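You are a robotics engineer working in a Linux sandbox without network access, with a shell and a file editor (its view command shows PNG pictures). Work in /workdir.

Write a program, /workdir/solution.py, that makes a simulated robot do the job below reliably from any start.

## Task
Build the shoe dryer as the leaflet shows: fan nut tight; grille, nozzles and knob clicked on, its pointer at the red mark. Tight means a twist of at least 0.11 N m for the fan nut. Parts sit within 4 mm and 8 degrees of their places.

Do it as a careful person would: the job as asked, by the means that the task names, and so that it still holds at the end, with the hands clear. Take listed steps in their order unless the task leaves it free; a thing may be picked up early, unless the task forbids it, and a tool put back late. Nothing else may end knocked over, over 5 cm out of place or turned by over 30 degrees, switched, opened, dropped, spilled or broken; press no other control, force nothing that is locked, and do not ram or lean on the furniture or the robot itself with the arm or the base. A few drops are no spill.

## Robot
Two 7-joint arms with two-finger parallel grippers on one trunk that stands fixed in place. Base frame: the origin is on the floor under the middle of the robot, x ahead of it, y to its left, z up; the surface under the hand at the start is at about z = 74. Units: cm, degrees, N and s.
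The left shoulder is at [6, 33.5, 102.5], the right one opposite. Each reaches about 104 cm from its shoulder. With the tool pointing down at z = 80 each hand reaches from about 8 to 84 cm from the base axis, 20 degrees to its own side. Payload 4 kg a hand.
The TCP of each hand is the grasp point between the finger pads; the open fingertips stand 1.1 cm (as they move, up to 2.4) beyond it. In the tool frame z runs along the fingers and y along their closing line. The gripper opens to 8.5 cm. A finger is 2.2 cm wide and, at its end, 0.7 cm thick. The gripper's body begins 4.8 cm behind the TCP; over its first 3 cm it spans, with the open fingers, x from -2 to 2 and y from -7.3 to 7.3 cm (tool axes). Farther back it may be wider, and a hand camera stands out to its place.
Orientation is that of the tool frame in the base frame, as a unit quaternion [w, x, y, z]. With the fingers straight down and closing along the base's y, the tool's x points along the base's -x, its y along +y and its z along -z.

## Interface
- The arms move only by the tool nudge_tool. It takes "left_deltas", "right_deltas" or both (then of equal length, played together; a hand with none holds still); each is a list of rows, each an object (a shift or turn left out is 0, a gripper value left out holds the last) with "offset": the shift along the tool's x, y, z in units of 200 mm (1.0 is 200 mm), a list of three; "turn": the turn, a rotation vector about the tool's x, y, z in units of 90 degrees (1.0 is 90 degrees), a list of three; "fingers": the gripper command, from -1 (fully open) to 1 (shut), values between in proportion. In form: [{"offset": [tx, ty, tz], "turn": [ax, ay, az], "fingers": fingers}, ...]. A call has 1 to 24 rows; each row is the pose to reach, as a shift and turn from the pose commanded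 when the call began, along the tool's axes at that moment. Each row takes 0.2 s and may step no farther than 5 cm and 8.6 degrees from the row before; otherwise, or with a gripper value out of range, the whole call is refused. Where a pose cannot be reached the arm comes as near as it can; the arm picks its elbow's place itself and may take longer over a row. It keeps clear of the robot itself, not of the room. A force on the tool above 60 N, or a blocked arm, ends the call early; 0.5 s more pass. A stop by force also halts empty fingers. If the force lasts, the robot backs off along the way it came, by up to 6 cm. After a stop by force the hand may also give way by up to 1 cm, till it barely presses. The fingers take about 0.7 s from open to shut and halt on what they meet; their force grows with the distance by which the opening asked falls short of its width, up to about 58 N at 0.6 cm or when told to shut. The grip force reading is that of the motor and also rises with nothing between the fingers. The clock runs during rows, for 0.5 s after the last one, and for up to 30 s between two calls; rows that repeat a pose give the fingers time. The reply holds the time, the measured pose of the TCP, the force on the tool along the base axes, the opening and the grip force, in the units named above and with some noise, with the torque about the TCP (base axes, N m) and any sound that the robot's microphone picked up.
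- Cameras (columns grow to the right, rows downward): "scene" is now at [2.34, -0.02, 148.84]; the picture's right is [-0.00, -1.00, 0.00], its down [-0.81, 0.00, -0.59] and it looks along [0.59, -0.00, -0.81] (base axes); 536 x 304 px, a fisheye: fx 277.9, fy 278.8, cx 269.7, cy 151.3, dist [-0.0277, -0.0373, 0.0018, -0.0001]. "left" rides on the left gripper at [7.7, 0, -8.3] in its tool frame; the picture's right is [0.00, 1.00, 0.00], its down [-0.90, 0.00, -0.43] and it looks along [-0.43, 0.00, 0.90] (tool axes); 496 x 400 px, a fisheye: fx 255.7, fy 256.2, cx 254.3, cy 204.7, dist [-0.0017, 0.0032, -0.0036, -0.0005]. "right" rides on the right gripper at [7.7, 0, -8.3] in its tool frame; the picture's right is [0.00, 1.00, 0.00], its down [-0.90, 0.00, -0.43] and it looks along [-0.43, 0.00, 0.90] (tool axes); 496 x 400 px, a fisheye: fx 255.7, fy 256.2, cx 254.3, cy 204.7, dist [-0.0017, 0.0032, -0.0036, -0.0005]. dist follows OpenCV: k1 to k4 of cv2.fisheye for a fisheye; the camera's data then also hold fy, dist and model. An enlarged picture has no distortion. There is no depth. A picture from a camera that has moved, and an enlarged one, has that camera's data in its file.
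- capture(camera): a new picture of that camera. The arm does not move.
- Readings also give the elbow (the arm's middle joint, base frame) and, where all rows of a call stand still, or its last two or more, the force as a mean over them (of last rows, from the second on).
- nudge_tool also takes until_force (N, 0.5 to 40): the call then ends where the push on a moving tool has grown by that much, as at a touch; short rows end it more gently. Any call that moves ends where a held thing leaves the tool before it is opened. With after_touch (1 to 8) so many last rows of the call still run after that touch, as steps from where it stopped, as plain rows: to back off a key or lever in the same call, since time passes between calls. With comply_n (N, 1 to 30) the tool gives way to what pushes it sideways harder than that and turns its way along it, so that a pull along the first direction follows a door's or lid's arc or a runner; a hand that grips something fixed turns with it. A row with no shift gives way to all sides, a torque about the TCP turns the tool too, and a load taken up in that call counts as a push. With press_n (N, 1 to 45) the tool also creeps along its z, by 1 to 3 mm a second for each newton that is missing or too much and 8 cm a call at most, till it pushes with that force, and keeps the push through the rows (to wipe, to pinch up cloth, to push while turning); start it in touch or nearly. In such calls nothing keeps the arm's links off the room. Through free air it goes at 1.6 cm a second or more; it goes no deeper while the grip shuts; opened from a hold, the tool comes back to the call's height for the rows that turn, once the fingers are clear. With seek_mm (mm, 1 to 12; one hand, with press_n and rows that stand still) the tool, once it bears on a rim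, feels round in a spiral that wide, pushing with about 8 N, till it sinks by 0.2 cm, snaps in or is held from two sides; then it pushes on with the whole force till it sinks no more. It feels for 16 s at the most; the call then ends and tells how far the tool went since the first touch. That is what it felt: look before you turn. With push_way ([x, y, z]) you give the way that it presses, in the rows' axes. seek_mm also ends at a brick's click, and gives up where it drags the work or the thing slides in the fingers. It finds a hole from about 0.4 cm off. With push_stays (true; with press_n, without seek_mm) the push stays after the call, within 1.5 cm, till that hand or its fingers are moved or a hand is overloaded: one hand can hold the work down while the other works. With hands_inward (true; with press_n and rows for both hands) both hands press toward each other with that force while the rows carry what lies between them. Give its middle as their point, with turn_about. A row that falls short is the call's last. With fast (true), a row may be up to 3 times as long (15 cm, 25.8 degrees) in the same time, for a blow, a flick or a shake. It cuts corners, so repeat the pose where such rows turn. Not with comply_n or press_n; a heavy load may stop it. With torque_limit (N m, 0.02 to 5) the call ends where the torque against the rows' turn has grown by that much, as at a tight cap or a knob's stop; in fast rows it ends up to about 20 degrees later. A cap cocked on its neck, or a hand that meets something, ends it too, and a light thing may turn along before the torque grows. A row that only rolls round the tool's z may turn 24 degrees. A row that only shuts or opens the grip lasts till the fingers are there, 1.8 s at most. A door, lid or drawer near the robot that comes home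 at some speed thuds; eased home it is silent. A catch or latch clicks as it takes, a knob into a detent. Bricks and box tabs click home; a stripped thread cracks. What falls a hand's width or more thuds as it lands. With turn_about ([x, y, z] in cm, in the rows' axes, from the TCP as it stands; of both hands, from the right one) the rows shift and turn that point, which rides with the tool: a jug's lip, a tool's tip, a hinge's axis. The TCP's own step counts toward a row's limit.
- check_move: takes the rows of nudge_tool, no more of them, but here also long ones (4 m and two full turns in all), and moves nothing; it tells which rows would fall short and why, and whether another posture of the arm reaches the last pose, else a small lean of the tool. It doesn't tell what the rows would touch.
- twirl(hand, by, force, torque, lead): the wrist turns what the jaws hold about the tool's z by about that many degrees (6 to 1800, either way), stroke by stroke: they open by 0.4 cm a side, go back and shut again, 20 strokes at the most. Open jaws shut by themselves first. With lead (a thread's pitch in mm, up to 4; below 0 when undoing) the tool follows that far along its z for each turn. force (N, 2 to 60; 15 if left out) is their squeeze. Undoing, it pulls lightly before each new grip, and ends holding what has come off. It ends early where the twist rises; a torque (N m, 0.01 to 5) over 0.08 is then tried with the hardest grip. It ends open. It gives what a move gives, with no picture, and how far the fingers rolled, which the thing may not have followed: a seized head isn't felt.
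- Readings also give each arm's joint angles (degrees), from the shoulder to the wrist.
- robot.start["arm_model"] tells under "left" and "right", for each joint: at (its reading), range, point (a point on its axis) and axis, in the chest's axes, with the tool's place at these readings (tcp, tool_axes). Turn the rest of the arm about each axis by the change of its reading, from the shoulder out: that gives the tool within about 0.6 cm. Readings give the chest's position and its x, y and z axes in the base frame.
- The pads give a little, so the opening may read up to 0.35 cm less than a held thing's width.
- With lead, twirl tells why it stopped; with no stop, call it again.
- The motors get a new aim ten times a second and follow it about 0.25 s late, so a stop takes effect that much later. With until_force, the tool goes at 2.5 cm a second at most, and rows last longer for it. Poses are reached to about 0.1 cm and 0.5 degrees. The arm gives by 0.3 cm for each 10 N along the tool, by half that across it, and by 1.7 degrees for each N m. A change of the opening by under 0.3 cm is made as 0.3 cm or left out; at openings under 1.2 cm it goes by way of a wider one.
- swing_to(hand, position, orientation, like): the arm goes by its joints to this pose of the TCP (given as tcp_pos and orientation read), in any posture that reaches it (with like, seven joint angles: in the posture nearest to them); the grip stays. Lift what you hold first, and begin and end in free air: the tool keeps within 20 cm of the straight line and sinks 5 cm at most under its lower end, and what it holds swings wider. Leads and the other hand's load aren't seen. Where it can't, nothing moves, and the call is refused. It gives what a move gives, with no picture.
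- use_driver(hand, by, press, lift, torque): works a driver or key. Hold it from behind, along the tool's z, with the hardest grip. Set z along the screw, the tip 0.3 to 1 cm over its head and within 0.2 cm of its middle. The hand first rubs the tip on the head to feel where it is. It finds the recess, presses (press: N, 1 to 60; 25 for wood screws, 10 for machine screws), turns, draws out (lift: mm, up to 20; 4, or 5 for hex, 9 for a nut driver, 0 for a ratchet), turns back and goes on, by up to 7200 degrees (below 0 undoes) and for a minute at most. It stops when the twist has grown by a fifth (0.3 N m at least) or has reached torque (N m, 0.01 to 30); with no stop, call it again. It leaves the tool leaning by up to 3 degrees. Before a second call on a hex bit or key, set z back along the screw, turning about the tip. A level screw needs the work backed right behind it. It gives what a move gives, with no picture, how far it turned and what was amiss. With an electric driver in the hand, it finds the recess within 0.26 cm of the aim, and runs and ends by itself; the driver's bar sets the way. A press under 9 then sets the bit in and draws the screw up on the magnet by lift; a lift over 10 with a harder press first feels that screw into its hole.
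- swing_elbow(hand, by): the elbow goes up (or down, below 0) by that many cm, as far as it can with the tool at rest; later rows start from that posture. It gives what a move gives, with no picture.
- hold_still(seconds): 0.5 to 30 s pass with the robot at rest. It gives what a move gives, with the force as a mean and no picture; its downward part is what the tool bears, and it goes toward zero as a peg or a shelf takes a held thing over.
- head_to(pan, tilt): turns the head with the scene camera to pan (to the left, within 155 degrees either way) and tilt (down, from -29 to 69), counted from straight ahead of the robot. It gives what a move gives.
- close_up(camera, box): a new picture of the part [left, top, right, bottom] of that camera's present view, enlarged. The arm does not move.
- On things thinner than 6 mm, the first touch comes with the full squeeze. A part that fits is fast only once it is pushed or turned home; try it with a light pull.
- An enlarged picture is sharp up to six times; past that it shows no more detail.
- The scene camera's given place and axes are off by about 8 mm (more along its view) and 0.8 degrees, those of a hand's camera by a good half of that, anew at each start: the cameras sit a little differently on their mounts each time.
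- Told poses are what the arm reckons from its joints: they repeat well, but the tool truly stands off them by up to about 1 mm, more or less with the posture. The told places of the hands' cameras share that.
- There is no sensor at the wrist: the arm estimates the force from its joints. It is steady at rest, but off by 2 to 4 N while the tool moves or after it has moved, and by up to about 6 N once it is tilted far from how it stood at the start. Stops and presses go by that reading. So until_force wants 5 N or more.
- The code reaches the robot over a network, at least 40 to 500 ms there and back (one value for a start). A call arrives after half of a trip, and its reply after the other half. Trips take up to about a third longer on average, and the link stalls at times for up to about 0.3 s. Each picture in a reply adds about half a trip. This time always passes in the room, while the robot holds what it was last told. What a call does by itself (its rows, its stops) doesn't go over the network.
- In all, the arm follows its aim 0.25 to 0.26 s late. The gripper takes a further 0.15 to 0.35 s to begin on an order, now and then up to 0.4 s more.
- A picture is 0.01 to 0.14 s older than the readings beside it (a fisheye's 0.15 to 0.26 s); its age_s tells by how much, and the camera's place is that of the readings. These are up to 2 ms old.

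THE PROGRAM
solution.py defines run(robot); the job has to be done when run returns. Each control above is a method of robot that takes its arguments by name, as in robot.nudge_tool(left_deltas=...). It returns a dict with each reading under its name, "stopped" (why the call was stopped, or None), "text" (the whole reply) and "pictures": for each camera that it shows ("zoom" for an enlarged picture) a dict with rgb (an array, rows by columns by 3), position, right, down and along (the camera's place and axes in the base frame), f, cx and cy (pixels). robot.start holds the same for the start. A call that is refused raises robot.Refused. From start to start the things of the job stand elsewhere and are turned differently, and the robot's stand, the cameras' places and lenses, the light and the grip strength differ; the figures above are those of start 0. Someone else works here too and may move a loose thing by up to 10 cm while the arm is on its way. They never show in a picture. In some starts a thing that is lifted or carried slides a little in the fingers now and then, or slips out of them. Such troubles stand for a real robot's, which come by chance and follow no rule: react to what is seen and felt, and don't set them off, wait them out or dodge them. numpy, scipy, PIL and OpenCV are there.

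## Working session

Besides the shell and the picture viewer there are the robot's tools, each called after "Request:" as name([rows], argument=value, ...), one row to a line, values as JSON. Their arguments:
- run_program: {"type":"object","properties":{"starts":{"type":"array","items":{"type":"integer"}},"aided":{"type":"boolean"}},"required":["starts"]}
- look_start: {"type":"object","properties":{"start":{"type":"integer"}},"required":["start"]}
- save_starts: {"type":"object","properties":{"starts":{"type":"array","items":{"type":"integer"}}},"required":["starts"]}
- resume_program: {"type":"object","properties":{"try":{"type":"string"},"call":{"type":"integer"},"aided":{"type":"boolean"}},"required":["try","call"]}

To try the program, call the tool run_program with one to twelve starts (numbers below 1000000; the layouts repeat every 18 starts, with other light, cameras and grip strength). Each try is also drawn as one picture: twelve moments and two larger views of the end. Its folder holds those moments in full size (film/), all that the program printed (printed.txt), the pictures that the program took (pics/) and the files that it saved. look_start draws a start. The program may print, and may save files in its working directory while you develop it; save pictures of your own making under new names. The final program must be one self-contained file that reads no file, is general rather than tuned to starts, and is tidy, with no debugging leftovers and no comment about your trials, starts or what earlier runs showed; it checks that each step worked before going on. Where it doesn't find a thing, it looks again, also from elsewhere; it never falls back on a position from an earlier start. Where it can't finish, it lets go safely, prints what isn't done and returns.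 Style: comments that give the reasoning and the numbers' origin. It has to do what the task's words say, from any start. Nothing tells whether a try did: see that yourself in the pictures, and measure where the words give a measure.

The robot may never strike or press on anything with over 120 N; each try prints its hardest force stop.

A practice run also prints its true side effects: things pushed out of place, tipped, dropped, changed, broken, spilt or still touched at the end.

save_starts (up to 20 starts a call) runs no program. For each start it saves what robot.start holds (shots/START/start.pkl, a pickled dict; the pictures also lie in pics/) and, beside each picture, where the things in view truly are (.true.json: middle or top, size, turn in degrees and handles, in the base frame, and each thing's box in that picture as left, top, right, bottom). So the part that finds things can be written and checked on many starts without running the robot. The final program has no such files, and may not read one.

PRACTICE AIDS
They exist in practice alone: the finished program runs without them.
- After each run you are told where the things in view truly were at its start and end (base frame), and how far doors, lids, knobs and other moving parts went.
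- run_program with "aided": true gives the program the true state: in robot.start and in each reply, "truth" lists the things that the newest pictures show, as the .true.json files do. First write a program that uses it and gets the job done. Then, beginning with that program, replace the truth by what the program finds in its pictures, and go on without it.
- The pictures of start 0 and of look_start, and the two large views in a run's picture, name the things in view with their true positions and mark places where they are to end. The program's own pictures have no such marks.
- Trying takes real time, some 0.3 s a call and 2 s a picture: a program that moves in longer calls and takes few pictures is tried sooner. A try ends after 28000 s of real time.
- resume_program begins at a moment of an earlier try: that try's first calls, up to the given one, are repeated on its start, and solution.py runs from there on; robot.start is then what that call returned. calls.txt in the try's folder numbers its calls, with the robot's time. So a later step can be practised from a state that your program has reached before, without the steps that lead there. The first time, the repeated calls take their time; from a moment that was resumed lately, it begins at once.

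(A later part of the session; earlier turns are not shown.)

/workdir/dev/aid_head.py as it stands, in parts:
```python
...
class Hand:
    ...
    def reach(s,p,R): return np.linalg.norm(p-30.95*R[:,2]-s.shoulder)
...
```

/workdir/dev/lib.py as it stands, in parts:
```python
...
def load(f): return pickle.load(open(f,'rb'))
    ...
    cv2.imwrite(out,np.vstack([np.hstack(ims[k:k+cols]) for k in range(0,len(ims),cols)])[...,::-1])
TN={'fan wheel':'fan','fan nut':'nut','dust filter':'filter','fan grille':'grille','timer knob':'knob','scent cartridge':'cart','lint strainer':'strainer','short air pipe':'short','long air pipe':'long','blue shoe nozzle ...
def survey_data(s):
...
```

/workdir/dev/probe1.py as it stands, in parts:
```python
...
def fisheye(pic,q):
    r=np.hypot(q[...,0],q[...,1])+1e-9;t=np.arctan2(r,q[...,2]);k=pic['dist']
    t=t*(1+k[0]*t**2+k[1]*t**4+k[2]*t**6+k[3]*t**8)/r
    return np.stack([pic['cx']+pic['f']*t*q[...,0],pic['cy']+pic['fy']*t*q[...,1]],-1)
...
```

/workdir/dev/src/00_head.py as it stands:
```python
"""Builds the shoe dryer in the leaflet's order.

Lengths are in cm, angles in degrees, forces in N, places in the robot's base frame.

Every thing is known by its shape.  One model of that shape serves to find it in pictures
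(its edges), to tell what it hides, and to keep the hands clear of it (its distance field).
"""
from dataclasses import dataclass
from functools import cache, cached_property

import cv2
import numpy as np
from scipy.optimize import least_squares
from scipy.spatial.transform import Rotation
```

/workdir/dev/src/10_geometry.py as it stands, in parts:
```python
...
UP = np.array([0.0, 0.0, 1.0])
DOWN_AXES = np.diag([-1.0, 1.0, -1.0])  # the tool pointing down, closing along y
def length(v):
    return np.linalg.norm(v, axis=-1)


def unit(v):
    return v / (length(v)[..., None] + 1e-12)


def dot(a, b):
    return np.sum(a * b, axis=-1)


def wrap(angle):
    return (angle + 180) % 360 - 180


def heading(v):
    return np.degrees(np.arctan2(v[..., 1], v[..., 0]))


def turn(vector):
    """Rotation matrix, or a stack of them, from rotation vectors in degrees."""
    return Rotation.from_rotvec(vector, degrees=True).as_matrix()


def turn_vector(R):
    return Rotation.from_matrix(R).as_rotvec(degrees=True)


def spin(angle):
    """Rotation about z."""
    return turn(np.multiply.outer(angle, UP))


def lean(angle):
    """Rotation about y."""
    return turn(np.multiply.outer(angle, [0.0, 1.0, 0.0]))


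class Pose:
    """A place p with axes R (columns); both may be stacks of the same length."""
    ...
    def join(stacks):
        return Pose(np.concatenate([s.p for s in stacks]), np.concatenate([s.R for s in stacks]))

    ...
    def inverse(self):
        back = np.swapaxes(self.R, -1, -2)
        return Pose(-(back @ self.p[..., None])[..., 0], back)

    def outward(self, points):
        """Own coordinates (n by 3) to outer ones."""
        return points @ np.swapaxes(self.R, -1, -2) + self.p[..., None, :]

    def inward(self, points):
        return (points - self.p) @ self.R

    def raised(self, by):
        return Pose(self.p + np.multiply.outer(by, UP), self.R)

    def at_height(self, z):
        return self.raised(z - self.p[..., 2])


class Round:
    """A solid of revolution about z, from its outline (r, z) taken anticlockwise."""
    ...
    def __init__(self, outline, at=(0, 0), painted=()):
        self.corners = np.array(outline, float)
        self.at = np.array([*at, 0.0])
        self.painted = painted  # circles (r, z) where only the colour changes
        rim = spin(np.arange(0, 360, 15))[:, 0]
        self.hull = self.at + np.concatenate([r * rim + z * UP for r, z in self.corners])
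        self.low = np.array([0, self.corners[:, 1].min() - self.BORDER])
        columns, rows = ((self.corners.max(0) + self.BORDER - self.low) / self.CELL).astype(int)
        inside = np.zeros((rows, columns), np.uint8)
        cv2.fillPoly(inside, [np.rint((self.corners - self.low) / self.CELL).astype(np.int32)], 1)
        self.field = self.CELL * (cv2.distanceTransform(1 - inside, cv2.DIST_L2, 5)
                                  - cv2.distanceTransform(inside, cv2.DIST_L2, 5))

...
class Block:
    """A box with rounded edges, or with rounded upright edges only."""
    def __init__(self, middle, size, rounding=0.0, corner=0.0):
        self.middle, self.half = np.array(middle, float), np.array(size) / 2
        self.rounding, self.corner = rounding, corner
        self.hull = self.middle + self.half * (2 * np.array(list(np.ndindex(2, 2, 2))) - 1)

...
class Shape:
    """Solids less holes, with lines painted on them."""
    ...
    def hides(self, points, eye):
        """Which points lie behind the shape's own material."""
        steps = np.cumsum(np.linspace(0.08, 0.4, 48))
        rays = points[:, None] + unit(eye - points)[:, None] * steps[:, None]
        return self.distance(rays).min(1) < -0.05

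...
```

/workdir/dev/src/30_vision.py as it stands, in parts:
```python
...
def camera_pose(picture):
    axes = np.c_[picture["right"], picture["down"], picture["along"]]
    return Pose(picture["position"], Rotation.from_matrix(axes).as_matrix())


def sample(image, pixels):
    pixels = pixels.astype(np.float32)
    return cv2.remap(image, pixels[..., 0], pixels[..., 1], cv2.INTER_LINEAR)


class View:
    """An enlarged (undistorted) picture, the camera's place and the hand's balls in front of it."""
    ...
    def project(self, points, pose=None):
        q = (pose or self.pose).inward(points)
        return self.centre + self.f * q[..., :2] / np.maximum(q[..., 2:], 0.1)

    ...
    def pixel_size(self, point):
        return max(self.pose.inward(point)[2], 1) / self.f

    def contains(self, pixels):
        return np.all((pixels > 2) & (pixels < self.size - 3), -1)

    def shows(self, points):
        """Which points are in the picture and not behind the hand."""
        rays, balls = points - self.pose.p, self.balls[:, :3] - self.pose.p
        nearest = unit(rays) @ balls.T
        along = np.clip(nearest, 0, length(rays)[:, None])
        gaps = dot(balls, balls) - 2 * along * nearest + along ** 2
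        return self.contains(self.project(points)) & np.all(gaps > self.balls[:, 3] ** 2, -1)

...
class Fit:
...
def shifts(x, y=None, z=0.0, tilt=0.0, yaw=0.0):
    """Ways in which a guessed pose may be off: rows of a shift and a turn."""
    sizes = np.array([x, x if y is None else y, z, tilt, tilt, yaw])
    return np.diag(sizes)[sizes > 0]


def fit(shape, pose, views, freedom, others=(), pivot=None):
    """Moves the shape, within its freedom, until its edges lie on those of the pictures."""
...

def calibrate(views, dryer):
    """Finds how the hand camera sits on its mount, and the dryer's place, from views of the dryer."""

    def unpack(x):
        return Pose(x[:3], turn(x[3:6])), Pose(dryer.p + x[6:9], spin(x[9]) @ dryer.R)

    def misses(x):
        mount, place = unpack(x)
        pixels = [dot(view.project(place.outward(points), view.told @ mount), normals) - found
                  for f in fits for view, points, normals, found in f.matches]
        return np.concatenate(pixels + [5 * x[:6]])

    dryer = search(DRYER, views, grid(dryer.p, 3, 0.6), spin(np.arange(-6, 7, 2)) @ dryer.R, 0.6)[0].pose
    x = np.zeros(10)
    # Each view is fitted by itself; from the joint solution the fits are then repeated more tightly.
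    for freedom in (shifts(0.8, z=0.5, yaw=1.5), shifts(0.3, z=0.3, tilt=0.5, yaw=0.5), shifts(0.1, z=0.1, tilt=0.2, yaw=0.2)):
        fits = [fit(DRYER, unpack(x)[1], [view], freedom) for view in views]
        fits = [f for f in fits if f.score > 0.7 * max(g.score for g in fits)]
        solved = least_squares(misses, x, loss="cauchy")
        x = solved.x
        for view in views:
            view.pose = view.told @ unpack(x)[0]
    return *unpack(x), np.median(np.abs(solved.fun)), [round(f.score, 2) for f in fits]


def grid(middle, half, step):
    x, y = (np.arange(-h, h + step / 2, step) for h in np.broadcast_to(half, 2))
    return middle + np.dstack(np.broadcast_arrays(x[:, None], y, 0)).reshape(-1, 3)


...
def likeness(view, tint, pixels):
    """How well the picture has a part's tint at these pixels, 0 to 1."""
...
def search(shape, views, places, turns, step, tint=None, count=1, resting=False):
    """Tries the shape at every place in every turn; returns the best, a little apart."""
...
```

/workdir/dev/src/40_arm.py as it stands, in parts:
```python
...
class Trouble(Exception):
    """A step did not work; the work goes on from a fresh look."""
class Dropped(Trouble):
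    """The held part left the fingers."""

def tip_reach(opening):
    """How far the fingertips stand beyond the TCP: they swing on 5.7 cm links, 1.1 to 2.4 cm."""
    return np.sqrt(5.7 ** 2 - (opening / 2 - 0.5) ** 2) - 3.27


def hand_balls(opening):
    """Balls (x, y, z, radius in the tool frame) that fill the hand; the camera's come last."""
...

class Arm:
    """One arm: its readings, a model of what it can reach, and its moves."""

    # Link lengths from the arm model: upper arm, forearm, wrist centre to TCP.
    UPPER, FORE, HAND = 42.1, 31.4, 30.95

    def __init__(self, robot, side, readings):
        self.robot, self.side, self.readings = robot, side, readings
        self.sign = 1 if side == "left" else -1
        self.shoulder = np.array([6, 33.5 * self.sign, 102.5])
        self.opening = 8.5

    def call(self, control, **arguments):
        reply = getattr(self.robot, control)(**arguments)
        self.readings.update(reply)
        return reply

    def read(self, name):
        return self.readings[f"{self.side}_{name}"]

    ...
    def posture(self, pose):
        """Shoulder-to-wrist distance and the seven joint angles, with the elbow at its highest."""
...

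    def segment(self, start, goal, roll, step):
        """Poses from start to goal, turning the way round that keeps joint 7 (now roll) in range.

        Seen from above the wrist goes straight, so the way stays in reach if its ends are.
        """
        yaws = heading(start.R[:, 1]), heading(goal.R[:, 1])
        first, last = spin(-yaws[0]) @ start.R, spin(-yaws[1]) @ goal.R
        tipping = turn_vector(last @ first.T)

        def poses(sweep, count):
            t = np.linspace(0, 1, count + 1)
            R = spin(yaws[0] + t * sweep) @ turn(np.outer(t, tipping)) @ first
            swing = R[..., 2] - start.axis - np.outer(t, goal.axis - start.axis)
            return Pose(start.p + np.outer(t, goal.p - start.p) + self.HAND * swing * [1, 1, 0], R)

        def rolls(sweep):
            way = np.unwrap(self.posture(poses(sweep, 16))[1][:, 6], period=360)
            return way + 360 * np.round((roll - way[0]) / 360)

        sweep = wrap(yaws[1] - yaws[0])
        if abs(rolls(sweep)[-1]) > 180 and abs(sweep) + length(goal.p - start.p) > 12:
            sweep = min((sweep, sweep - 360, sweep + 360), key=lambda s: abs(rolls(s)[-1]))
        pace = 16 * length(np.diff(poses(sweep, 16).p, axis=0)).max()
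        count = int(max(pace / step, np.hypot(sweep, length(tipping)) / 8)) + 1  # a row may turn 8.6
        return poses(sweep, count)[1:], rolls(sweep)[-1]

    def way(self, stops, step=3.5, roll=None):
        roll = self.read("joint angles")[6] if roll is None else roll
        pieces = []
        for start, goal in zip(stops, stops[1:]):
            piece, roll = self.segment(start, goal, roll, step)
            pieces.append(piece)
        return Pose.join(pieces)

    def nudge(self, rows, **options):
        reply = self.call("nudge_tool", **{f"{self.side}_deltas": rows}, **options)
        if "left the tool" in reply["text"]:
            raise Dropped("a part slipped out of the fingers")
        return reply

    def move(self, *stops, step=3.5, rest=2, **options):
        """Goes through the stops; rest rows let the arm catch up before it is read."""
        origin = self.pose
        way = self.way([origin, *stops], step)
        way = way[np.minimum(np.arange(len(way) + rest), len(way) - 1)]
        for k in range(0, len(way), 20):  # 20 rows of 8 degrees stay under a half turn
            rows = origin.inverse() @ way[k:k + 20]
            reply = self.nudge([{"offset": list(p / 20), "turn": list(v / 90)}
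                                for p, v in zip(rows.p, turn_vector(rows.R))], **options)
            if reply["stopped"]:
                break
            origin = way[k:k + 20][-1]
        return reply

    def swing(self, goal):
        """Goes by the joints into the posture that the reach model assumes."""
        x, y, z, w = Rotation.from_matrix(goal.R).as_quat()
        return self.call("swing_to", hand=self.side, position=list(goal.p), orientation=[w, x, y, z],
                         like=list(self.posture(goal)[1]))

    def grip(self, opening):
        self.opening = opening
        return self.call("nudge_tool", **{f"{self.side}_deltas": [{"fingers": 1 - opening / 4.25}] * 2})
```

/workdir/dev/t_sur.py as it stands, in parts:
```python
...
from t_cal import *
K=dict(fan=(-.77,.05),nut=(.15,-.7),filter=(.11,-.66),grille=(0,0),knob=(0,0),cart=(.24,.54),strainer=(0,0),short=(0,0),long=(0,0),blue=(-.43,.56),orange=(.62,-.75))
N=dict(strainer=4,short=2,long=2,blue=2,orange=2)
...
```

View /tmp/m.png

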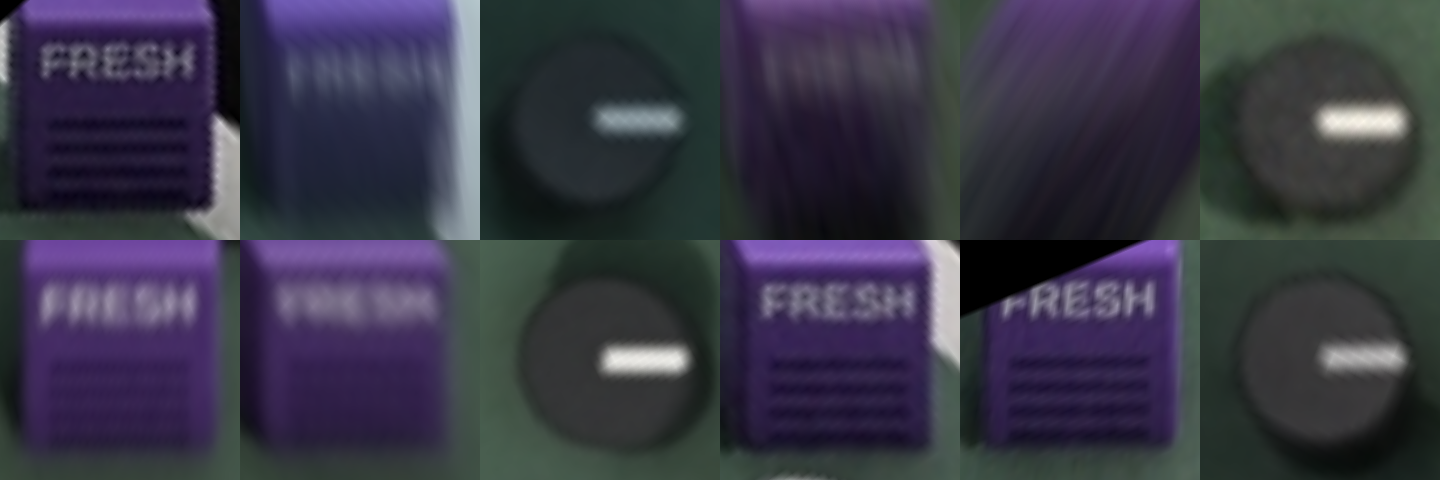

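```bash
cd /workdir/dev/src; cat > 20_things.py <<'E'


# ---------------------------------------------------------------------------- the kit
# All sizes were measured in calibrated close-ups.  A part's origin is the middle of its foot.

def oblong(x, y, z, half_x, half_y):
    corners = [(x + a * half_x, y + b * half_y, z) for a, b in ((1, 1), (-1, 1), (-1, -1), (1, -1))]
    return list(zip(corners, corners[1:] + corners[:1]))


@dataclass(frozen=True)
class Grip:
    """A way to hold a part; the yaws are those of the tool about the part's axis."""
    height: float  # of the pads on the part
    beyond: float  # how far the fingertips go past that
    width: float
    yaws: tuple = tuple(range(0, 360, 15))

    def tools(self, tilt):
        """Poses of the tool in the part's frame, tilted about the closing line."""
        R = spin(np.array(self.yaws)) @ lean(tilt) @ DOWN_AXES
        # Tilted, one corner of each pad dips; under 30 degrees the grip moves up to make room for it.
        height = self.height + 0.01 * abs(tilt) * (abs(tilt) < 30)
        return Pose(height * UP + (self.beyond - tip_reach(self.width)) * R[..., 2], R)


@dataclass(frozen=True, eq=False)
class Mark:
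    """Paint that tells apart those turns of a part that leave its outline the same."""
    turns: Pose
    bright: np.ndarray
    dark: np.ndarray


@dataclass(frozen=True, eq=False)
class Kind:
    name: str
    shape: Shape
    tint: tuple  # log(red / green) and log(blue / green), less those of the white plate
    grips: tuple  # from above
    waists: tuple = ()  # from the side, to right a part that has fallen over
    mark: Mark = None


def pipe_kind(name, h):
    outline = [(1.33, 0), (1.6, 0), (1.6, h - 1.9), (2, h - 1.9), (2, h - 1.5), (1.6, h - 1.5), (1.6, h), (1.33, h)]
    return Kind(name, Shape([Round(outline)]), (0, 0), (Grip(h - 0.6, 0.6, 3.2),),
                tuple(Grip(z, 0.7, 3.2) for z in (h - 4.5, h / 2 + 1)))


def nozzle_kind(name, tint):
    outline = [(1.65, 0), (2.07, 0), (2.07, 1.7), (2.3, 2.3), (2.55, 3), (2.56, 4), (2.3, 4.9), (1.8, 5.55),
               (1.05, 6.04), (0, 6.2), (0, 3), (1.65, 3)]
    return Kind(name, Shape([Round(outline)]), tint, (Grip(3.5, 1.3, 5.1),), (Grip(3.5, 0.9, 5.1),))


def patch(xs, ys, zs):
    return np.array(list(product(xs, ys, zs)), float)


FAN = Kind("fan wheel", Shape([Round([(0.46, 0), (3.78, 0), (3.78, 2.17), (3.38, 2.17), (3.38, 0.3), (1.1, 0.3),
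                                      (1.1, 2.8), (0.46, 2.8)])]),
           (-0.77, 0.05), (Grip(2.25, 0.5, 2.2),), (Grip(1.4, 0.3, 7.55),))
NUT = Kind("fan nut", Shape([Round([(0.46, 0), (1.12, 0), (1.12, 1.3), (0.46, 1.3)])]),
           (0.15, -0.7), (Grip(0.85, 0.45, 2.3),), (Grip(0.9, 0.1, 2.3),))
FILTER = Kind("filter", Shape([Round([(0, 0), (4.3, 0), (4.3, 0.67), (0.75, 0.67), (0.75, 2.05), (0, 2.05)],
                                     painted=[(3.98, 0.67)])]),
              (0.11, -0.66), (Grip(1.55, 0.5, 1.6),))
GRILLE = Kind("grille", Shape([Round([(5.02, 0), (5.42, 0), (5.42, 2), (1.1, 2), (1.1, 3.62), (0, 3.62), (0, 1.7), (5.02, 1.7)],
                                     painted=[(r, 2) for r in (5.03, 4.54, 4.23, 3.7, 3.4, 2.85, 2.53)])]),
              (0, 0), (Grip(2.95, 0.6, 2.2),))
# The knob's white pointer lies along its x.
KNOB = Kind("knob", Shape([Round([(0, 0), (1.5, 0), (1.5, 1.83), (1.35, 2.03), (0, 2.03)])], lines=oblong(0.7, 0, 2.04, 0.7, 0.2)),
            (0, 0), (Grip(1.45, 0.5, 3.0),), (Grip(1.3, 0.2, 3.0),),
            Mark(Pose(R=spin(np.arange(0, 360, 3))), patch((0.3, 0.6, 0.9, 1.2), (-0.08, 0.08), [2.04]),
                 patch((0.3, 0.6, 0.9, 1.1), (-0.45, 0.45), [2.04])))
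# The cartridge is square; its lettering runs along the top of both broad faces.
CARTRIDGE = Kind("cartridge", Shape([Block((0, 0, 2.5), (2.2, 5, 5), rounding=0.3)]),
                 (0.24, 0.54), (Grip(4.2, 0.8, 5, (0, 180)), Grip(4.2, 0.8, 2.2, (90, 270))),
                 (Grip(2.8, 0.3, 5, (0, 180)), Grip(2.8, 0.3, 2.2, (90, 270))),
                 Mark(Pose(2.5 * UP, turn(np.outer((0, 90, 180, 270), (1, 0, 0)))) @ Pose(-2.5 * UP),
                      *(patch((-1.11, 1.11), np.linspace(-1, 1, 9), zs) for zs in ((3.8, 4.1), (0.9, 1.2)))))
STRAINER = Kind("strainer", Shape([Round([(0, 0), (1.58, 0), (1.58, 1.5), (1.35, 1.5), (1.35, 0.15), (0, 0.15)])]),
                (0, 0), (Grip(1.2, 0.35, 3.2),), (Grip(1.0, 0.1, 3.2),))
LONG_PIPE, SHORT_PIPE = pipe_kind("long pipe", 14), pipe_kind("short pipe", 9)
BLUE_NOZZLE, ORANGE_NOZZLE = nozzle_kind("blue nozzle", (-0.43, 0.56)), nozzle_kind("orange nozzle", (0.57, -0.7))

# The dryer's origin is the middle of the fan well, level with the plate; x runs from dial to slot.
SOCKETS = [(8.38, -10.8), (8.38, 10.8), (-8.38, -10.8), (-8.38, 10.8)]
DRYER = Shape(
    [Block((0, 0, -2.8), (24.95, 28.95, 5.6), corner=3),
     Round([(4.08, -1), (5.6, -1), (5.6, 0.9), (4.94, 1.25), (4.94, 2.27), (4.6, 2.27), (4.38, 2.08), (4.38, 0.55), (4.08, 0.55)])]
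    + [Round([(1.66, -1), (2.24, -1), (2.24, 1.5), (1.85, 1.5), (1.66, 1.3)], at=s) for s in SOCKETS],
    holes=[Round([(0, -3.9), (4.08, -3.9), (4.08, 1), (0, 1)])]
    + [Round([(0, -2.65), (1.66, -2.65), (1.66, 1), (0, 1)], at=s) for s in SOCKETS],
    lines=oblong(9.62, 0, 0, 1.3, 2.65))
LEAFLET = Shape([Block((0, 0, 15), (0.1, 42.2, 30.1))])
BOARD, TABLE = -5.55, -6.45  # heights from the plate
BOARD_TINT = (-0.21, -0.12)


@dataclass(frozen=True, eq=False)
class Step:
    """One part and its place; heights are those of the part's foot, from the plate."""
    kind: Kind
    at: tuple
    seat: float
    rim: float  # where the part first meets what takes it
    push: float = 0  # the most that the fingers push it with
    clicks: bool = False

    @property
    def pose(self):
        return Pose((*self.at, self.seat))


# The leaflet's order.  The red mark lies along x from the knob.  A pipe stands on its strainer;
# the long ones, with the blue nozzles, go on the slot's side.
STEPS = [Step(FAN, (0, 0), -3.7, 0.1, push=12), Step(NUT, (0, 0), -0.85, 0.1), Step(FILTER, (0, 0), 0.55, 2.27, push=25),
         Step(GRILLE, (0, 0), 1.25, 2.27, push=28, clicks=True), Step(KNOB, (-9.8, 0), 0, 1.05, push=28, clicks=True),
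         Step(CARTRIDGE, (9.62, 0), -2.45, 0, push=28),
         *(Step(STRAINER, s, -2.65, 1.5) for s in SOCKETS),
         *(Step(LONG_PIPE if s[0] > 0 else SHORT_PIPE, s, -1.1, 1.5, push=25) for s in SOCKETS),
         *(Step(BLUE_NOZZLE, s, 11.4, 12.9, push=28, clicks=True) for s in SOCKETS[:2]),
         *(Step(ORANGE_NOZZLE, s, 6.4, 7.9, push=28, clicks=True) for s in SOCKETS[2:])]


@dataclass(eq=False)
class Thing:
    """A shape where it stands in the room."""
    shape: Shape
    pose: Pose
    kind: Kind = None

    @property
    def middle(self):
        return self.pose.outward(self.shape.middle[None])[0]

    @property
    def hull(self):
        return self.pose.outward(self.shape.hull)

    def distance(self, points):
        """Exact nearby, too small farther off."""
        d = length(points - self.middle) - self.shape.size / 2
        d[d < 8] = self.shape.distance(self.pose.inward(points[d < 8]))
        return d

    def may_hide(self, points, eye):
        rays, spans = unit(eye - points), self.middle - points
        misses = length(spans - rays * np.maximum(dot(spans, rays), 0)[:, None])
        return np.any(misses < self.shape.size / 2)
E
python3 - <<'E'
import re
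p='00_head.py';s=open(p).read()
s=s.replace("from functools import cache, cached_property\n","from functools import cache, cached_property\nfrom itertools import product\n").replace("from scipy.optimize import least_squares\nfrom scipy.spatial.transform import Rotation\n","from scipy.ndimage import maximum_filter1d, minimum_filter\nfrom scipy.optimize import least_squares\nfrom scipy.spatial.transform import Rotation, Slerp\n")
open(p,'w').write(s)
p='10_geometry.py';s=open(p).read()
s=s.replace("""        rim = spin(np.arange(0, 360, 15))[:, 0]
        self.hull = self.at + np.concatenate([r * rim + z * UP for r, z in self.corners])
""","""        rim = spin(np.arange(0, 360, 15))[:, 0]
        rings = np.concatenate([np.linspace(a, b, int(length(b - a) / 2) + 1, endpoint=False)
                                for a, b in zip(self.corners, np.roll(self.corners, -1, 0))])
        self.hull = self.at + np.concatenate([r * rim + z * UP for r, z in rings])
""")
s=s.replace("self.middle + self.half * (2 * np.array(list(np.ndindex(2, 2, 2))) - 1)","self.middle + self.half * (np.array(list(np.ndindex(3, 3, 3))) - 1)")
s=s.replace('''def spin(angle):''','''def turn_between(a, b):
    """The least rotation that takes direction a to direction b."""
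    axis = np.cross(a, b)
    return turn(unit(axis) * np.degrees(np.arctan2(length(axis), dot(a, b))))


def spin(angle):''')
s=s.replace('''    def at_height(self, z):''','''    def backed(self, by):
        return self @ Pose(-np.multiply.outer(by, UP))

    def at_height(self, z):''')
open(p,'w').write(s)
p='30_vision.py';s=open(p).read()
s=s.replace("return *unpack(x), np.median(np.abs(solved.fun)), [round(f.score, 2) for f in fits]","return *unpack(x), np.median(np.abs(solved.fun))")
s=s.replace("""    dryer = search(DRYER, views, grid(dryer.p, 3, 0.6), spin(np.arange(-6, 7, 2)) @ dryer.R, 0.6)[0].pose
""","""    places = np.concatenate([grid(dryer.p + z * UP, 3, 0.6) for z in (-2, -1, 0, 1, 2)])
    dryer = search(DRYER, views, places, spin(np.arange(-6, 7, 2)) @ dryer.R, 0.6)[0].pose
""")
s=s.replace('''def calibrate(views, dryer):''','''def read_mark(kind, pose, views):
    """Turns a part's pose so that its mark lies where the pictures have it; also gives the contrast."""
    poses = pose @ kind.mark.turns
    contrast, weight = np.zeros(len(poses)), 1e-6
    for view in views:
        seen = ~kind.shape.hides(kind.mark.bright, pose.inward(view.pose.p))
        if seen.any() and view.shows(pose.outward(kind.mark.bright[seen])).mean() > 0.7:
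            bright, dark = (sample(view.light, view.project(poses.outward(points[seen]))).mean(1)
                            for points in (kind.mark.bright, kind.mark.dark))
            contrast += (bright - dark) / view.pixel_size(pose.p)
            weight += 1 / view.pixel_size(pose.p)
    return poses[np.argmax(contrast)], contrast.max() / weight


def calibrate(views, dryer):''')
open(p,'w').write(s)

p='40_arm.py';s=open(p).read()
a=s.index("    def way(self");b=s.index("    def swing(")
s=s[:a]+'''    def nudge(self, rows, **options):
        reply = self.call("nudge_tool", **{f"{self.side}_deltas": rows}, **options)
        if "left the tool" in reply["text"]:
            raise Dropped("a part slipped out of the fingers")
        return reply

    def follow(self, way, step, rest=2, **options):
        """Plays a way that begins at the tool in even rows; rest rows let the arm catch up."""
        turns = Rotation.from_matrix(way.R.copy())
        angles = np.degrees((turns[1:] * turns[:-1].inv()).magnitude())
        # A row may turn by 8.6 degrees.
        marks = np.r_[0, np.cumsum(np.maximum(length(np.diff(way.p, axis=0)) / step, angles / 8) + 1e-6)]
        times = np.r_[np.linspace(0, marks[-1], int(marks[-1]) + 2), [marks[-1]] * rest]
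        way = Pose(np.transpose([np.interp(times, marks, p) for p in way.p.T]), Slerp(marks, turns)(times).as_matrix())
        for k in range(0, len(way) - 1, 21):  # 21 rows stay under a half turn
            rows = way[k].inverse() @ way[k + 1:k + 22]
            reply = self.nudge([{"offset": list(p / 20), "turn": list(v / 90)}
                                for p, v in zip(rows.p, turn_vector(rows.R))], **options)
            if reply["stopped"]:
                break
        return reply

    def move(self, goal, step=2.0, **options):
        return self.follow(Pose.join([self.pose[None], goal[None]]), step, **options)

    def feel(self, goal, force=9):
        """Creeps toward the goal until it touches something; the force reading is off by up to 4 N."""
        return self.move(goal, step=0.4, rest=1, until_force=force)

    def lean_on(self, floor, force):
        """Pushes down, 3 mm (5 to 10 N) at a time, until a click, the force, or a firm stand at floor."""
        start, clicked = self.pose, False
        shift, commanded = start.R.T @ (-0.3 * UP), start
        for _ in range(20):
            clicked = heard_click(self.nudge([{"offset": list(shift / 20)}] * 2))
            commanded = commanded.raised(-0.3)
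            push = self.read("contact_force")[2]
            if clicked or push > force or (self.pose.p[2] < floor + 0.1 and push > force / 2):
                break
        reached = self.pose
        self.nudge([{"offset": list(start.R.T @ (reached.p[2] - commanded.p[2] + 0.1) * UP / 20)}] * 2)
        return clicked

'''+s[b:]
s=s.replace("list(start.R.T @ (reached.p[2] - commanded.p[2] + 0.1) * UP / 20)","list(start.R[2] * (self.pose.p[2] - commanded.p[2] + 0.1) / 20)").replace("        reached = self.pose\n","")
a=s.index("    def segment(");b=s.index("    def nudge(")
s=s[:a]+'''    def way_to(self, goal):
        """Close-set poses up to the goal, turning the way round that keeps joint 7 in range.

        Seen from above the wrist goes straight, so the way stays in reach if its ends are.
        """
        start = self.pose
        yaws = heading(start.R[:, 1]), heading(goal.R[:, 1])
        first, last = spin(-yaws[0]) @ start.R, spin(-yaws[1]) @ goal.R
        t = np.linspace(0, 1, 41)

        def poses(sweep):
            R = spin(yaws[0] + t * sweep) @ turn(np.outer(t, turn_vector(last @ first.T))) @ first
            swing = R[..., 2] - start.axis - np.outer(t, goal.axis - start.axis)
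            return Pose(start.p + np.outer(t, goal.p - start.p) + self.HAND * swing * [1, 1, 0], R)

        def last_roll(sweep):
            rolls = np.unwrap(self.posture(poses(sweep))[1][:, 6], period=360)
            return abs(rolls[-1] + 360 * np.round((self.read("joint angles")[6] - rolls[0]) / 360))

        sweep = wrap(yaws[1] - yaws[0])
        return poses(min((sweep, sweep - 360, sweep + 360), key=last_roll))

'''+s[b:]
s=s.replace('''def tip_reach(opening):''','''def heard_click(reply):
    return "snap" in reply["text"] or "click" in reply["text"]


def tip_reach(opening):''')
s=s.replace('''class Arm:
    """One arm: its readings, a model of what it can reach, and its moves."""
''','''class Arm:
    """One arm: its readings, a model of what it can reach, its moves and its camera."""
''')
s=s.replace('''        self.opening = 8.5

''','''        self.lens = readings["pictures"][side]
        self.camera = self.pose.inverse() @ camera_pose(self.lens)  # in the tool frame, as told
        self.mount, self.white = Pose(), (0, 0)  # the camera's error of place and of colour

''')
s=s.replace('''        self.opening = opening
''','')
s+='''
    def vantage(self, target, distance, roll=0, tip=0, toward=0):
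        """A tool pose whose camera sees the target past the fingers; far out, the tool leans to reach."""
        R = (spin(heading(target - self.shoulder)) @ lean(-np.arange(0, 45, 3)) @ spin(toward) @ lean(-tip)
             @ spin(self.sign * (180 - roll) - toward) @ DOWN_AXES)
        poses = Pose(target - R @ (self.camera.p + distance * np.array([-0.14, 0, 0.99])), R)
        return poses[np.argmin(np.maximum(self.posture(poses)[0], 70))]

    def view(self, points=None):
        """An enlarged picture round these points, or of all that the fingers leave free."""
        middle, half = np.array([254, 160]), 155
        if points is not None:
            q = (self.pose @ self.camera).inward(points)
            # The lens is within 1 % of an ideal fisheye.
            pixels = self.lens["f"] * unit(q[:, :2]) * np.arctan2(length(q[:, :2]), q[:, 2])[:, None]
            half = np.clip(np.ptp(pixels, axis=0).max() / 2 + 15, 45, half)
            middle = (pixels.min(0) + pixels.max(0)) / 2 + [self.lens["cx"], self.lens["cy"]]
        middle = np.clip(middle, half, np.array(self.lens["rgb"].shape[1::-1]) - half)
        box = [int(edge) for edge in (*(middle - half), *(middle + half))]
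        picture = self.call("close_up", camera=self.side, box=box)["pictures"]["zoom"]
        balls = hand_balls(self.width)[:-4]
        return View(picture, self.mount, self.white, np.c_[self.pose.outward(balls[:, :3]), balls[:, 3]])
'''
open(p,'w').write(s)
E
grep -n "lean_on" -A14 40_arm.py | head -20; python3 -c "
import pickle;d=pickle.load(open('/workdir/runs/013_start2/data.pkl','rb'));print(d['left_cal0'].keys(),d['start']['left'].keys(),d['left_sur0']['f'],d['left_cal0']['f'])"; head -c 900 /workdir/runs/013_start2/calls.txt; ls /workdir/runs/013_start2/pics | wc -l
```

```text
142:    def lean_on(self, floor, force):
143-        """Pushes down, 3 mm (5 to 10 N) at a time, until a click, the force, or a firm stand at floor."""
144-        start, clicked = self.pose, False
145-        shift, commanded = start.R.T @ (-0.3 * UP), start
146-        for _ in range(20):
147-            clicked = heard_click(self.nudge([{"offset": list(shift / 20)}] * 2))
148-            commanded = commanded.raised(-0.3)
149-            push = self.read("contact_force")[2]
150-            if clicked or push > force or (self.pose.p[2] < floor + 0.1 and push > force / 2):
151-                break
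152-        self.nudge([{"offset": list(start.R[2] * (self.pose.p[2] - commanded.p[2] + 0.1) / 20)}] * 2)
153-        return clicked
154-
155-    def swing(self, goal):
156-        """Goes by the joints into the posture that the reach model assumes."""
dict_keys(['position', 'right', 'down', 'along', 'f', 'cx', 'cy', 'age_s', 'rgb', 'truth', 'side', 'tool', 'width']) dict_keys(['position', 'right', 'down', 'along', 'f', 'cx', 'cy', 'fy', 'dist', 'model', 'age_s']) 257.9 292.5
1 1.9 s nudge_tool
2 6.8 s nudge_tool
3 8.0 s nudge_tool
4 10.0 s nudge_tool
5 14.8 s nudge_tool
6 17.3 s nudge_tool
7 18.7 s head_to
8 19.1 s capture
9 19.6 s close_up
10 20.1 s close_up
11 25.1 s nudge_tool
12 26.7 s nudge_tool
13 27.0 s close_up
14 28.3 s nudge_tool
15 28.6 s close_up
16 33.6 s nudge_tool
17 35.2 s nudge_tool
18 35.6 s close_up
19 38.4 s nudge_tool
20 38.7 s close_up
21 42.9 s nudge_tool
22 43.2 s close_up
23 46.1 s nudge_tool
24 46.5 s close_up
25 49.0 s nudge_tool
26 49.3 s close_up
27 51.9 s nudge_tool
28 52.3 s close_up
29 54.9 s nudge_tool
30 55.2 s close_up
31 58.2 s nudge_tool
32 63.8 s nudge_tool
33 66.0 s nudge_tool
34 66.4 s close_up
35 71.0 s nudge_tool
36 71.3 s close_up
37 75.2 s nudge_tool
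38 75.6 s close_up
39 79.4 s nudge_tool
40 79.7 s close_up
41 84.7 s nudge_tool
42 85.0 s close_up
43 87.9 s nudge_tool
44 88.2 s close_up
45 90.8 s nudge_tool
46 91.248
```

```bash
cd /workdir/dev/src; python3 - <<'E'
p='20_things.py';s=open(p).read()
s=s.replace('''    outline = [(1.33, 0), (1.6, 0), (1.6, h - 1.9), (2, h - 1.9), (2, h - 1.5), (1.6, h - 1.5), (1.6, h), (1.33, h)]
    return Kind(name, Shape([Round(outline)]), (0, 0),''','''    outline = [(0, 0), (1.6, 0), (1.6, h - 1.9), (2, h - 1.9), (2, h - 1.5), (1.6, h - 1.5), (1.6, h), (0, h)]
    return Kind(name, Shape([Round(outline, painted=[(1.33, 0), (1.33, h)])]), (0, 0),''')
s=s.replace('''    outline = [(1.65, 0), (2.07, 0), (2.07, 1.7), (2.3, 2.3), (2.55, 3), (2.56, 4), (2.3, 4.9), (1.8, 5.55),
               (1.05, 6.04), (0, 6.2), (0, 3), (1.65, 3)]
    return Kind(name, Shape([Round(outline)]), tint,''','''    outline = [(0, 0), (2.07, 0), (2.07, 1.7), (2.3, 2.3), (2.55, 3), (2.56, 4), (2.3, 4.9), (1.8, 5.55), (1.05, 6.04), (0, 6.2)]
    return Kind(name, Shape([Round(outline, painted=[(1.65, 0)])]), tint,''')
s=s.replace('''Shape([Round([(0.46, 0), (1.12, 0), (1.12, 1.3), (0.46, 1.3)])]),''','''Shape([Round([(0, 0), (1.12, 0), (1.12, 1.3), (0, 1.3)], painted=[(0.46, 0), (0.46, 1.3)])]),''')
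s=s.replace('''Shape([Round([(0, 0), (1.58, 0), (1.58, 1.5), (1.35, 1.5), (1.35, 0.15), (0, 0.15)])]),''','''Shape([Round([(0, 0), (1.58, 0), (1.58, 1.5), (0, 1.5)], painted=[(1.35, 1.5)])]),''')
s=s.replace('''    def may_hide(self''','''    def overlaps(self, other):
        points = np.concatenate([self.hull, (self.hull + self.middle) / 2])
        return other.distance(points).min() < -0.45

    def may_hide(self''')
open(p,'w').write(s)
p='10_geometry.py';s=open(p).read()
s=s.replace("""        inside = np.zeros((rows, columns), np.uint8)
""","""        inside = np.zeros((rows, columns), np.uint8)
""")
open(p,'w').write(s)
p='30_vision.py';s=open(p).read()
s=s.replace("fits = [f for f in fits if f.score > 0.7 * max(g.score for g in fits)]","fits = [f for f in fits if f.shown > 0.2]\n        fits = [f for f in fits if f.score > 0.7 * max(g.score for g in fits)]")
open(p,'w').write(s)
p='40_arm.py';s=open(p).read()
s=s.replace('''    def way_to(self, goal):''','''    def way(self, start, goal):''').replace('''        start = self.pose
        yaws =''','''        yaws =''').replace('''            rolls = np.unwrap(self.posture(poses(sweep))[1][:, 6], period=360)
            return abs(rolls[-1] + 360 * np.round((self.read("joint angles")[6] - rolls[0]) / 360))
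''','''            return abs(np.unwrap(self.posture(poses(sweep))[1][:, 6], period=360)[-1])
''').replace("Close-set poses up to the goal","Close-set poses from start to goal")
s=s.replace('''        self.lens = readings''','''        self.park = Pose((36, 50 * self.sign, 106), spin(200 * self.sign) @ DOWN_AXES)  # out of the other's way
        self.load = None  # the held part, in the tool frame
        self.lens = readings''')
open(p,'w').write(s)
p='00_head.py';s=open(p).read()
s=s.replace("from dataclasses","from collections import Counter\nfrom dataclasses")
open(p,'w').write(s)
E
cat > 50_bench.py <<'E'


# ---------------------------------------------------------------------------- the bench

def directions(tilts, step):
    """Turns that point z evenly all round, at each of these tilts."""
    return np.concatenate([spin(np.linspace(0, 360, int(360 * np.sin(np.radians(tilt)) / step) + 1, endpoint=False))
                           @ lean(tilt) for tilt in tilts])


def laid_balls(opening, load=None):
    """The hand's balls, with points on what it holds."""
    if load is None:
        return hand_balls(opening)
    points = load.hull[::len(load.hull) // 70 + 1]
    return np.r_[hand_balls(opening), np.c_[points, np.zeros(len(points))]]


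@dataclass
class Plan:
    """How to take a part and where to leave it."""
    merit: float
    arm: Arm
    grip: Grip
    grasp: Pose  # the tool in the part's frame
    goal: Pose  # the part in the room

    @property
    def opening(self):
        return min(self.grip.width + 1.4, 8.5)


class Bench:
    """What stands on the table, as far as the pictures have shown it, and the ways between."""

    def __init__(self, dryer, obstacles):
        self.dryer, self.obstacles = Thing(DRYER, dryer), obstacles
        self.built, self.loose = {}, []
        self.bare = np.empty((0, 3))  # places amid bare board

    def things(self, *left_out):
        return [t for t in (self.dryer, *self.obstacles, *self.built.values(), *self.loose) if t not in left_out]

    def level(self, height):
        return self.dryer.pose.p[2] + height

    def seat(self, step):
        return self.dryer.pose @ step.pose

    def move_dryer(self, pose):
        shift = pose @ self.dryer.pose.inverse()
        for thing in (self.dryer, *self.built.values()):
            thing.pose = shift @ thing.pose

    # ------------------------------------------------------------------------ finding

    def find_dryer(self, views, hiding=()):
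        """Follows the dryer, which stands loose and may be pushed by 10 cm."""
        def refined(pose):
            others = [*self.built.values(), *hiding]
            return fit(DRYER, pose, views, shifts(0.4, yaw=1.5), others)

        found = refined(self.dryer.pose)
        if found.score < 0.45:
            turns = spin(np.arange(-30, 31, 2)) @ self.dryer.pose.R
            self.move_dryer(search(DRYER, views, grid(self.dryer.pose.p, 12, 0.6), turns, 0.6)[0].pose)
            found = refined(self.dryer.pose)
        if found.score < 0.35:
            raise Trouble("the dryer is not to be seen")
        self.move_dryer(found.pose)

    def identify(self, kind, pose, views, freedom, others):
        """Fits a part, turned as its mark says; without its pointer an upright knob is no knob."""
        found = fit(kind.shape, pose, views, freedom, others)
        if kind.mark:
            pose, contrast = read_mark(kind, found.pose, views)
            if kind is KNOB and pose.tilt < 30:
                found = fit(kind.shape, pose, views, shifts(0.1, yaw=3), others)
                found.score += 0.3 if contrast > 0.4 else -0.3
            else:
                found.pose = pose
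        return found

    def admit(self, finds, least):
        """Takes the best finds that are still wanted and leave room for one another."""
        for kind, found in sorted(finds, key=lambda f: -f[1].score):
            part = Thing(kind.shape, found.pose, kind)
            if (found.score > least and self.missing()[kind]
                    and not any(part.overlaps(t) or t.overlaps(part) for t in self.things())):
                self.loose.append(part)

    def missing(self):
        return Counter(s.kind for s in STEPS if s not in self.built) - Counter(p.kind for p in self.loose)

    def find_parts(self, views):
        """Looks for all that is not built in: first upright on board or table, then fallen over."""
        self.loose = []
        middle, known = self.dryer.pose.p, self.things()
        ground = grid(middle * [1, 1, 0], (34, 62), 0.5)
        ground = ground[self.dryer.distance(ground + self.level(-3) * UP) > 0.5]
        places = np.concatenate([ground + self.level(height) * UP for height in (BOARD, TABLE)])
        finds = []
        for kind, count in self.missing().items():
            square = kind is CARTRIDGE
            turns = spin(np.arange(0, 180, 15 if square else 180))
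            for rough in search(kind.shape, views, places, turns, 0.5, kind.tint, count + (6 if kind is KNOB else 3), True):
                finds.append((kind, self.identify(kind, rough.pose, views, shifts(0.3, z=0.3, yaw=8 * square), known)))
        self.admit(finds, 0.48)
        self.find_bare(views)

    def find_bare(self, views):
        places = grid(self.dryer.pose.p + BOARD * UP, (30, 60), 0.5)
        green = np.max([likeness(v, BOARD_TINT, v.project(places)[None])[0] * v.contains(v.project(places))
                        for v in views], axis=0) > 0.4
        self.bare = places[minimum_filter(green.reshape(121, -1), 11).ravel()]

    # ------------------------------------------------------------------------ planning

    @staticmethod
    def gaps(tools, balls, things, floor):
        """The room round each ball, for a stack of tool poses."""
        points = tools.outward(balls[:, :3])
        room = points[..., 2] - floor
        for thing in things:
            room = np.minimum(room, thing.distance(points))
        return room - balls[:, 3]

    def route(self, arm, start, goal, balls, things, floor):
        """The lowest way that stays 2 cm clear of everything, or None if none is within reach."""
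        straight = arm.way(start, goal)
        bow = np.outer(np.sin(np.linspace(0, np.pi, len(straight))), unit(np.cross(UP, goal.p - start.p)))
        lifts = np.arange(0, 30, 1.5)[:, None]
        for detour in (0, 6, -6, 12, -12, 20, -20):
            way = Pose(straight.p + detour * bow, straight.R)
            blocked = self.gaps(way.raised(lifts), balls, things, floor).min(-1) < 2
            z = maximum_filter1d(way.p[:, 2] + (blocked * (lifts + 1.5)).max(0), 3)
            way = way.at_height(np.minimum(np.maximum.accumulate(z), np.maximum.accumulate(z[::-1])[::-1]))
            if arm.slack(way).min() > min(arm.slack(start), 0) - 1:
                return Pose.join([start[None], way, goal[None]])
        return None

    def rate(self, arm, tools, grip, parts, others, floor):
        """How well the fingers can come to these poses, shut or open there, and leave; -inf if not."""
        way = Pose.join([tools.backed(np.array([[0], [2], [4], [7]])), tools.raised(np.array([[3], [7]]))])
        balls = np.r_[hand_balls(min(grip.width + 1.4, 8.5)), hand_balls(grip.width + 0.3)]
        gaps = self.gaps(way, balls, others, floor).min(0)
        own = self.gaps(parts.inverse() @ way[:4], balls, [Thing(parts.shape, Pose())], -99).min((0, 2))
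        slack = arm.slack(way).min(0)
        merit = np.minimum(slack, 8) / 4 - np.exp(-gaps / 0.7).sum(-1) / 2
        return np.where((gaps.min(-1) > 0) & (own > 0) & (slack > 0), merit, -np.inf)
E
```

```text
(no output)
```

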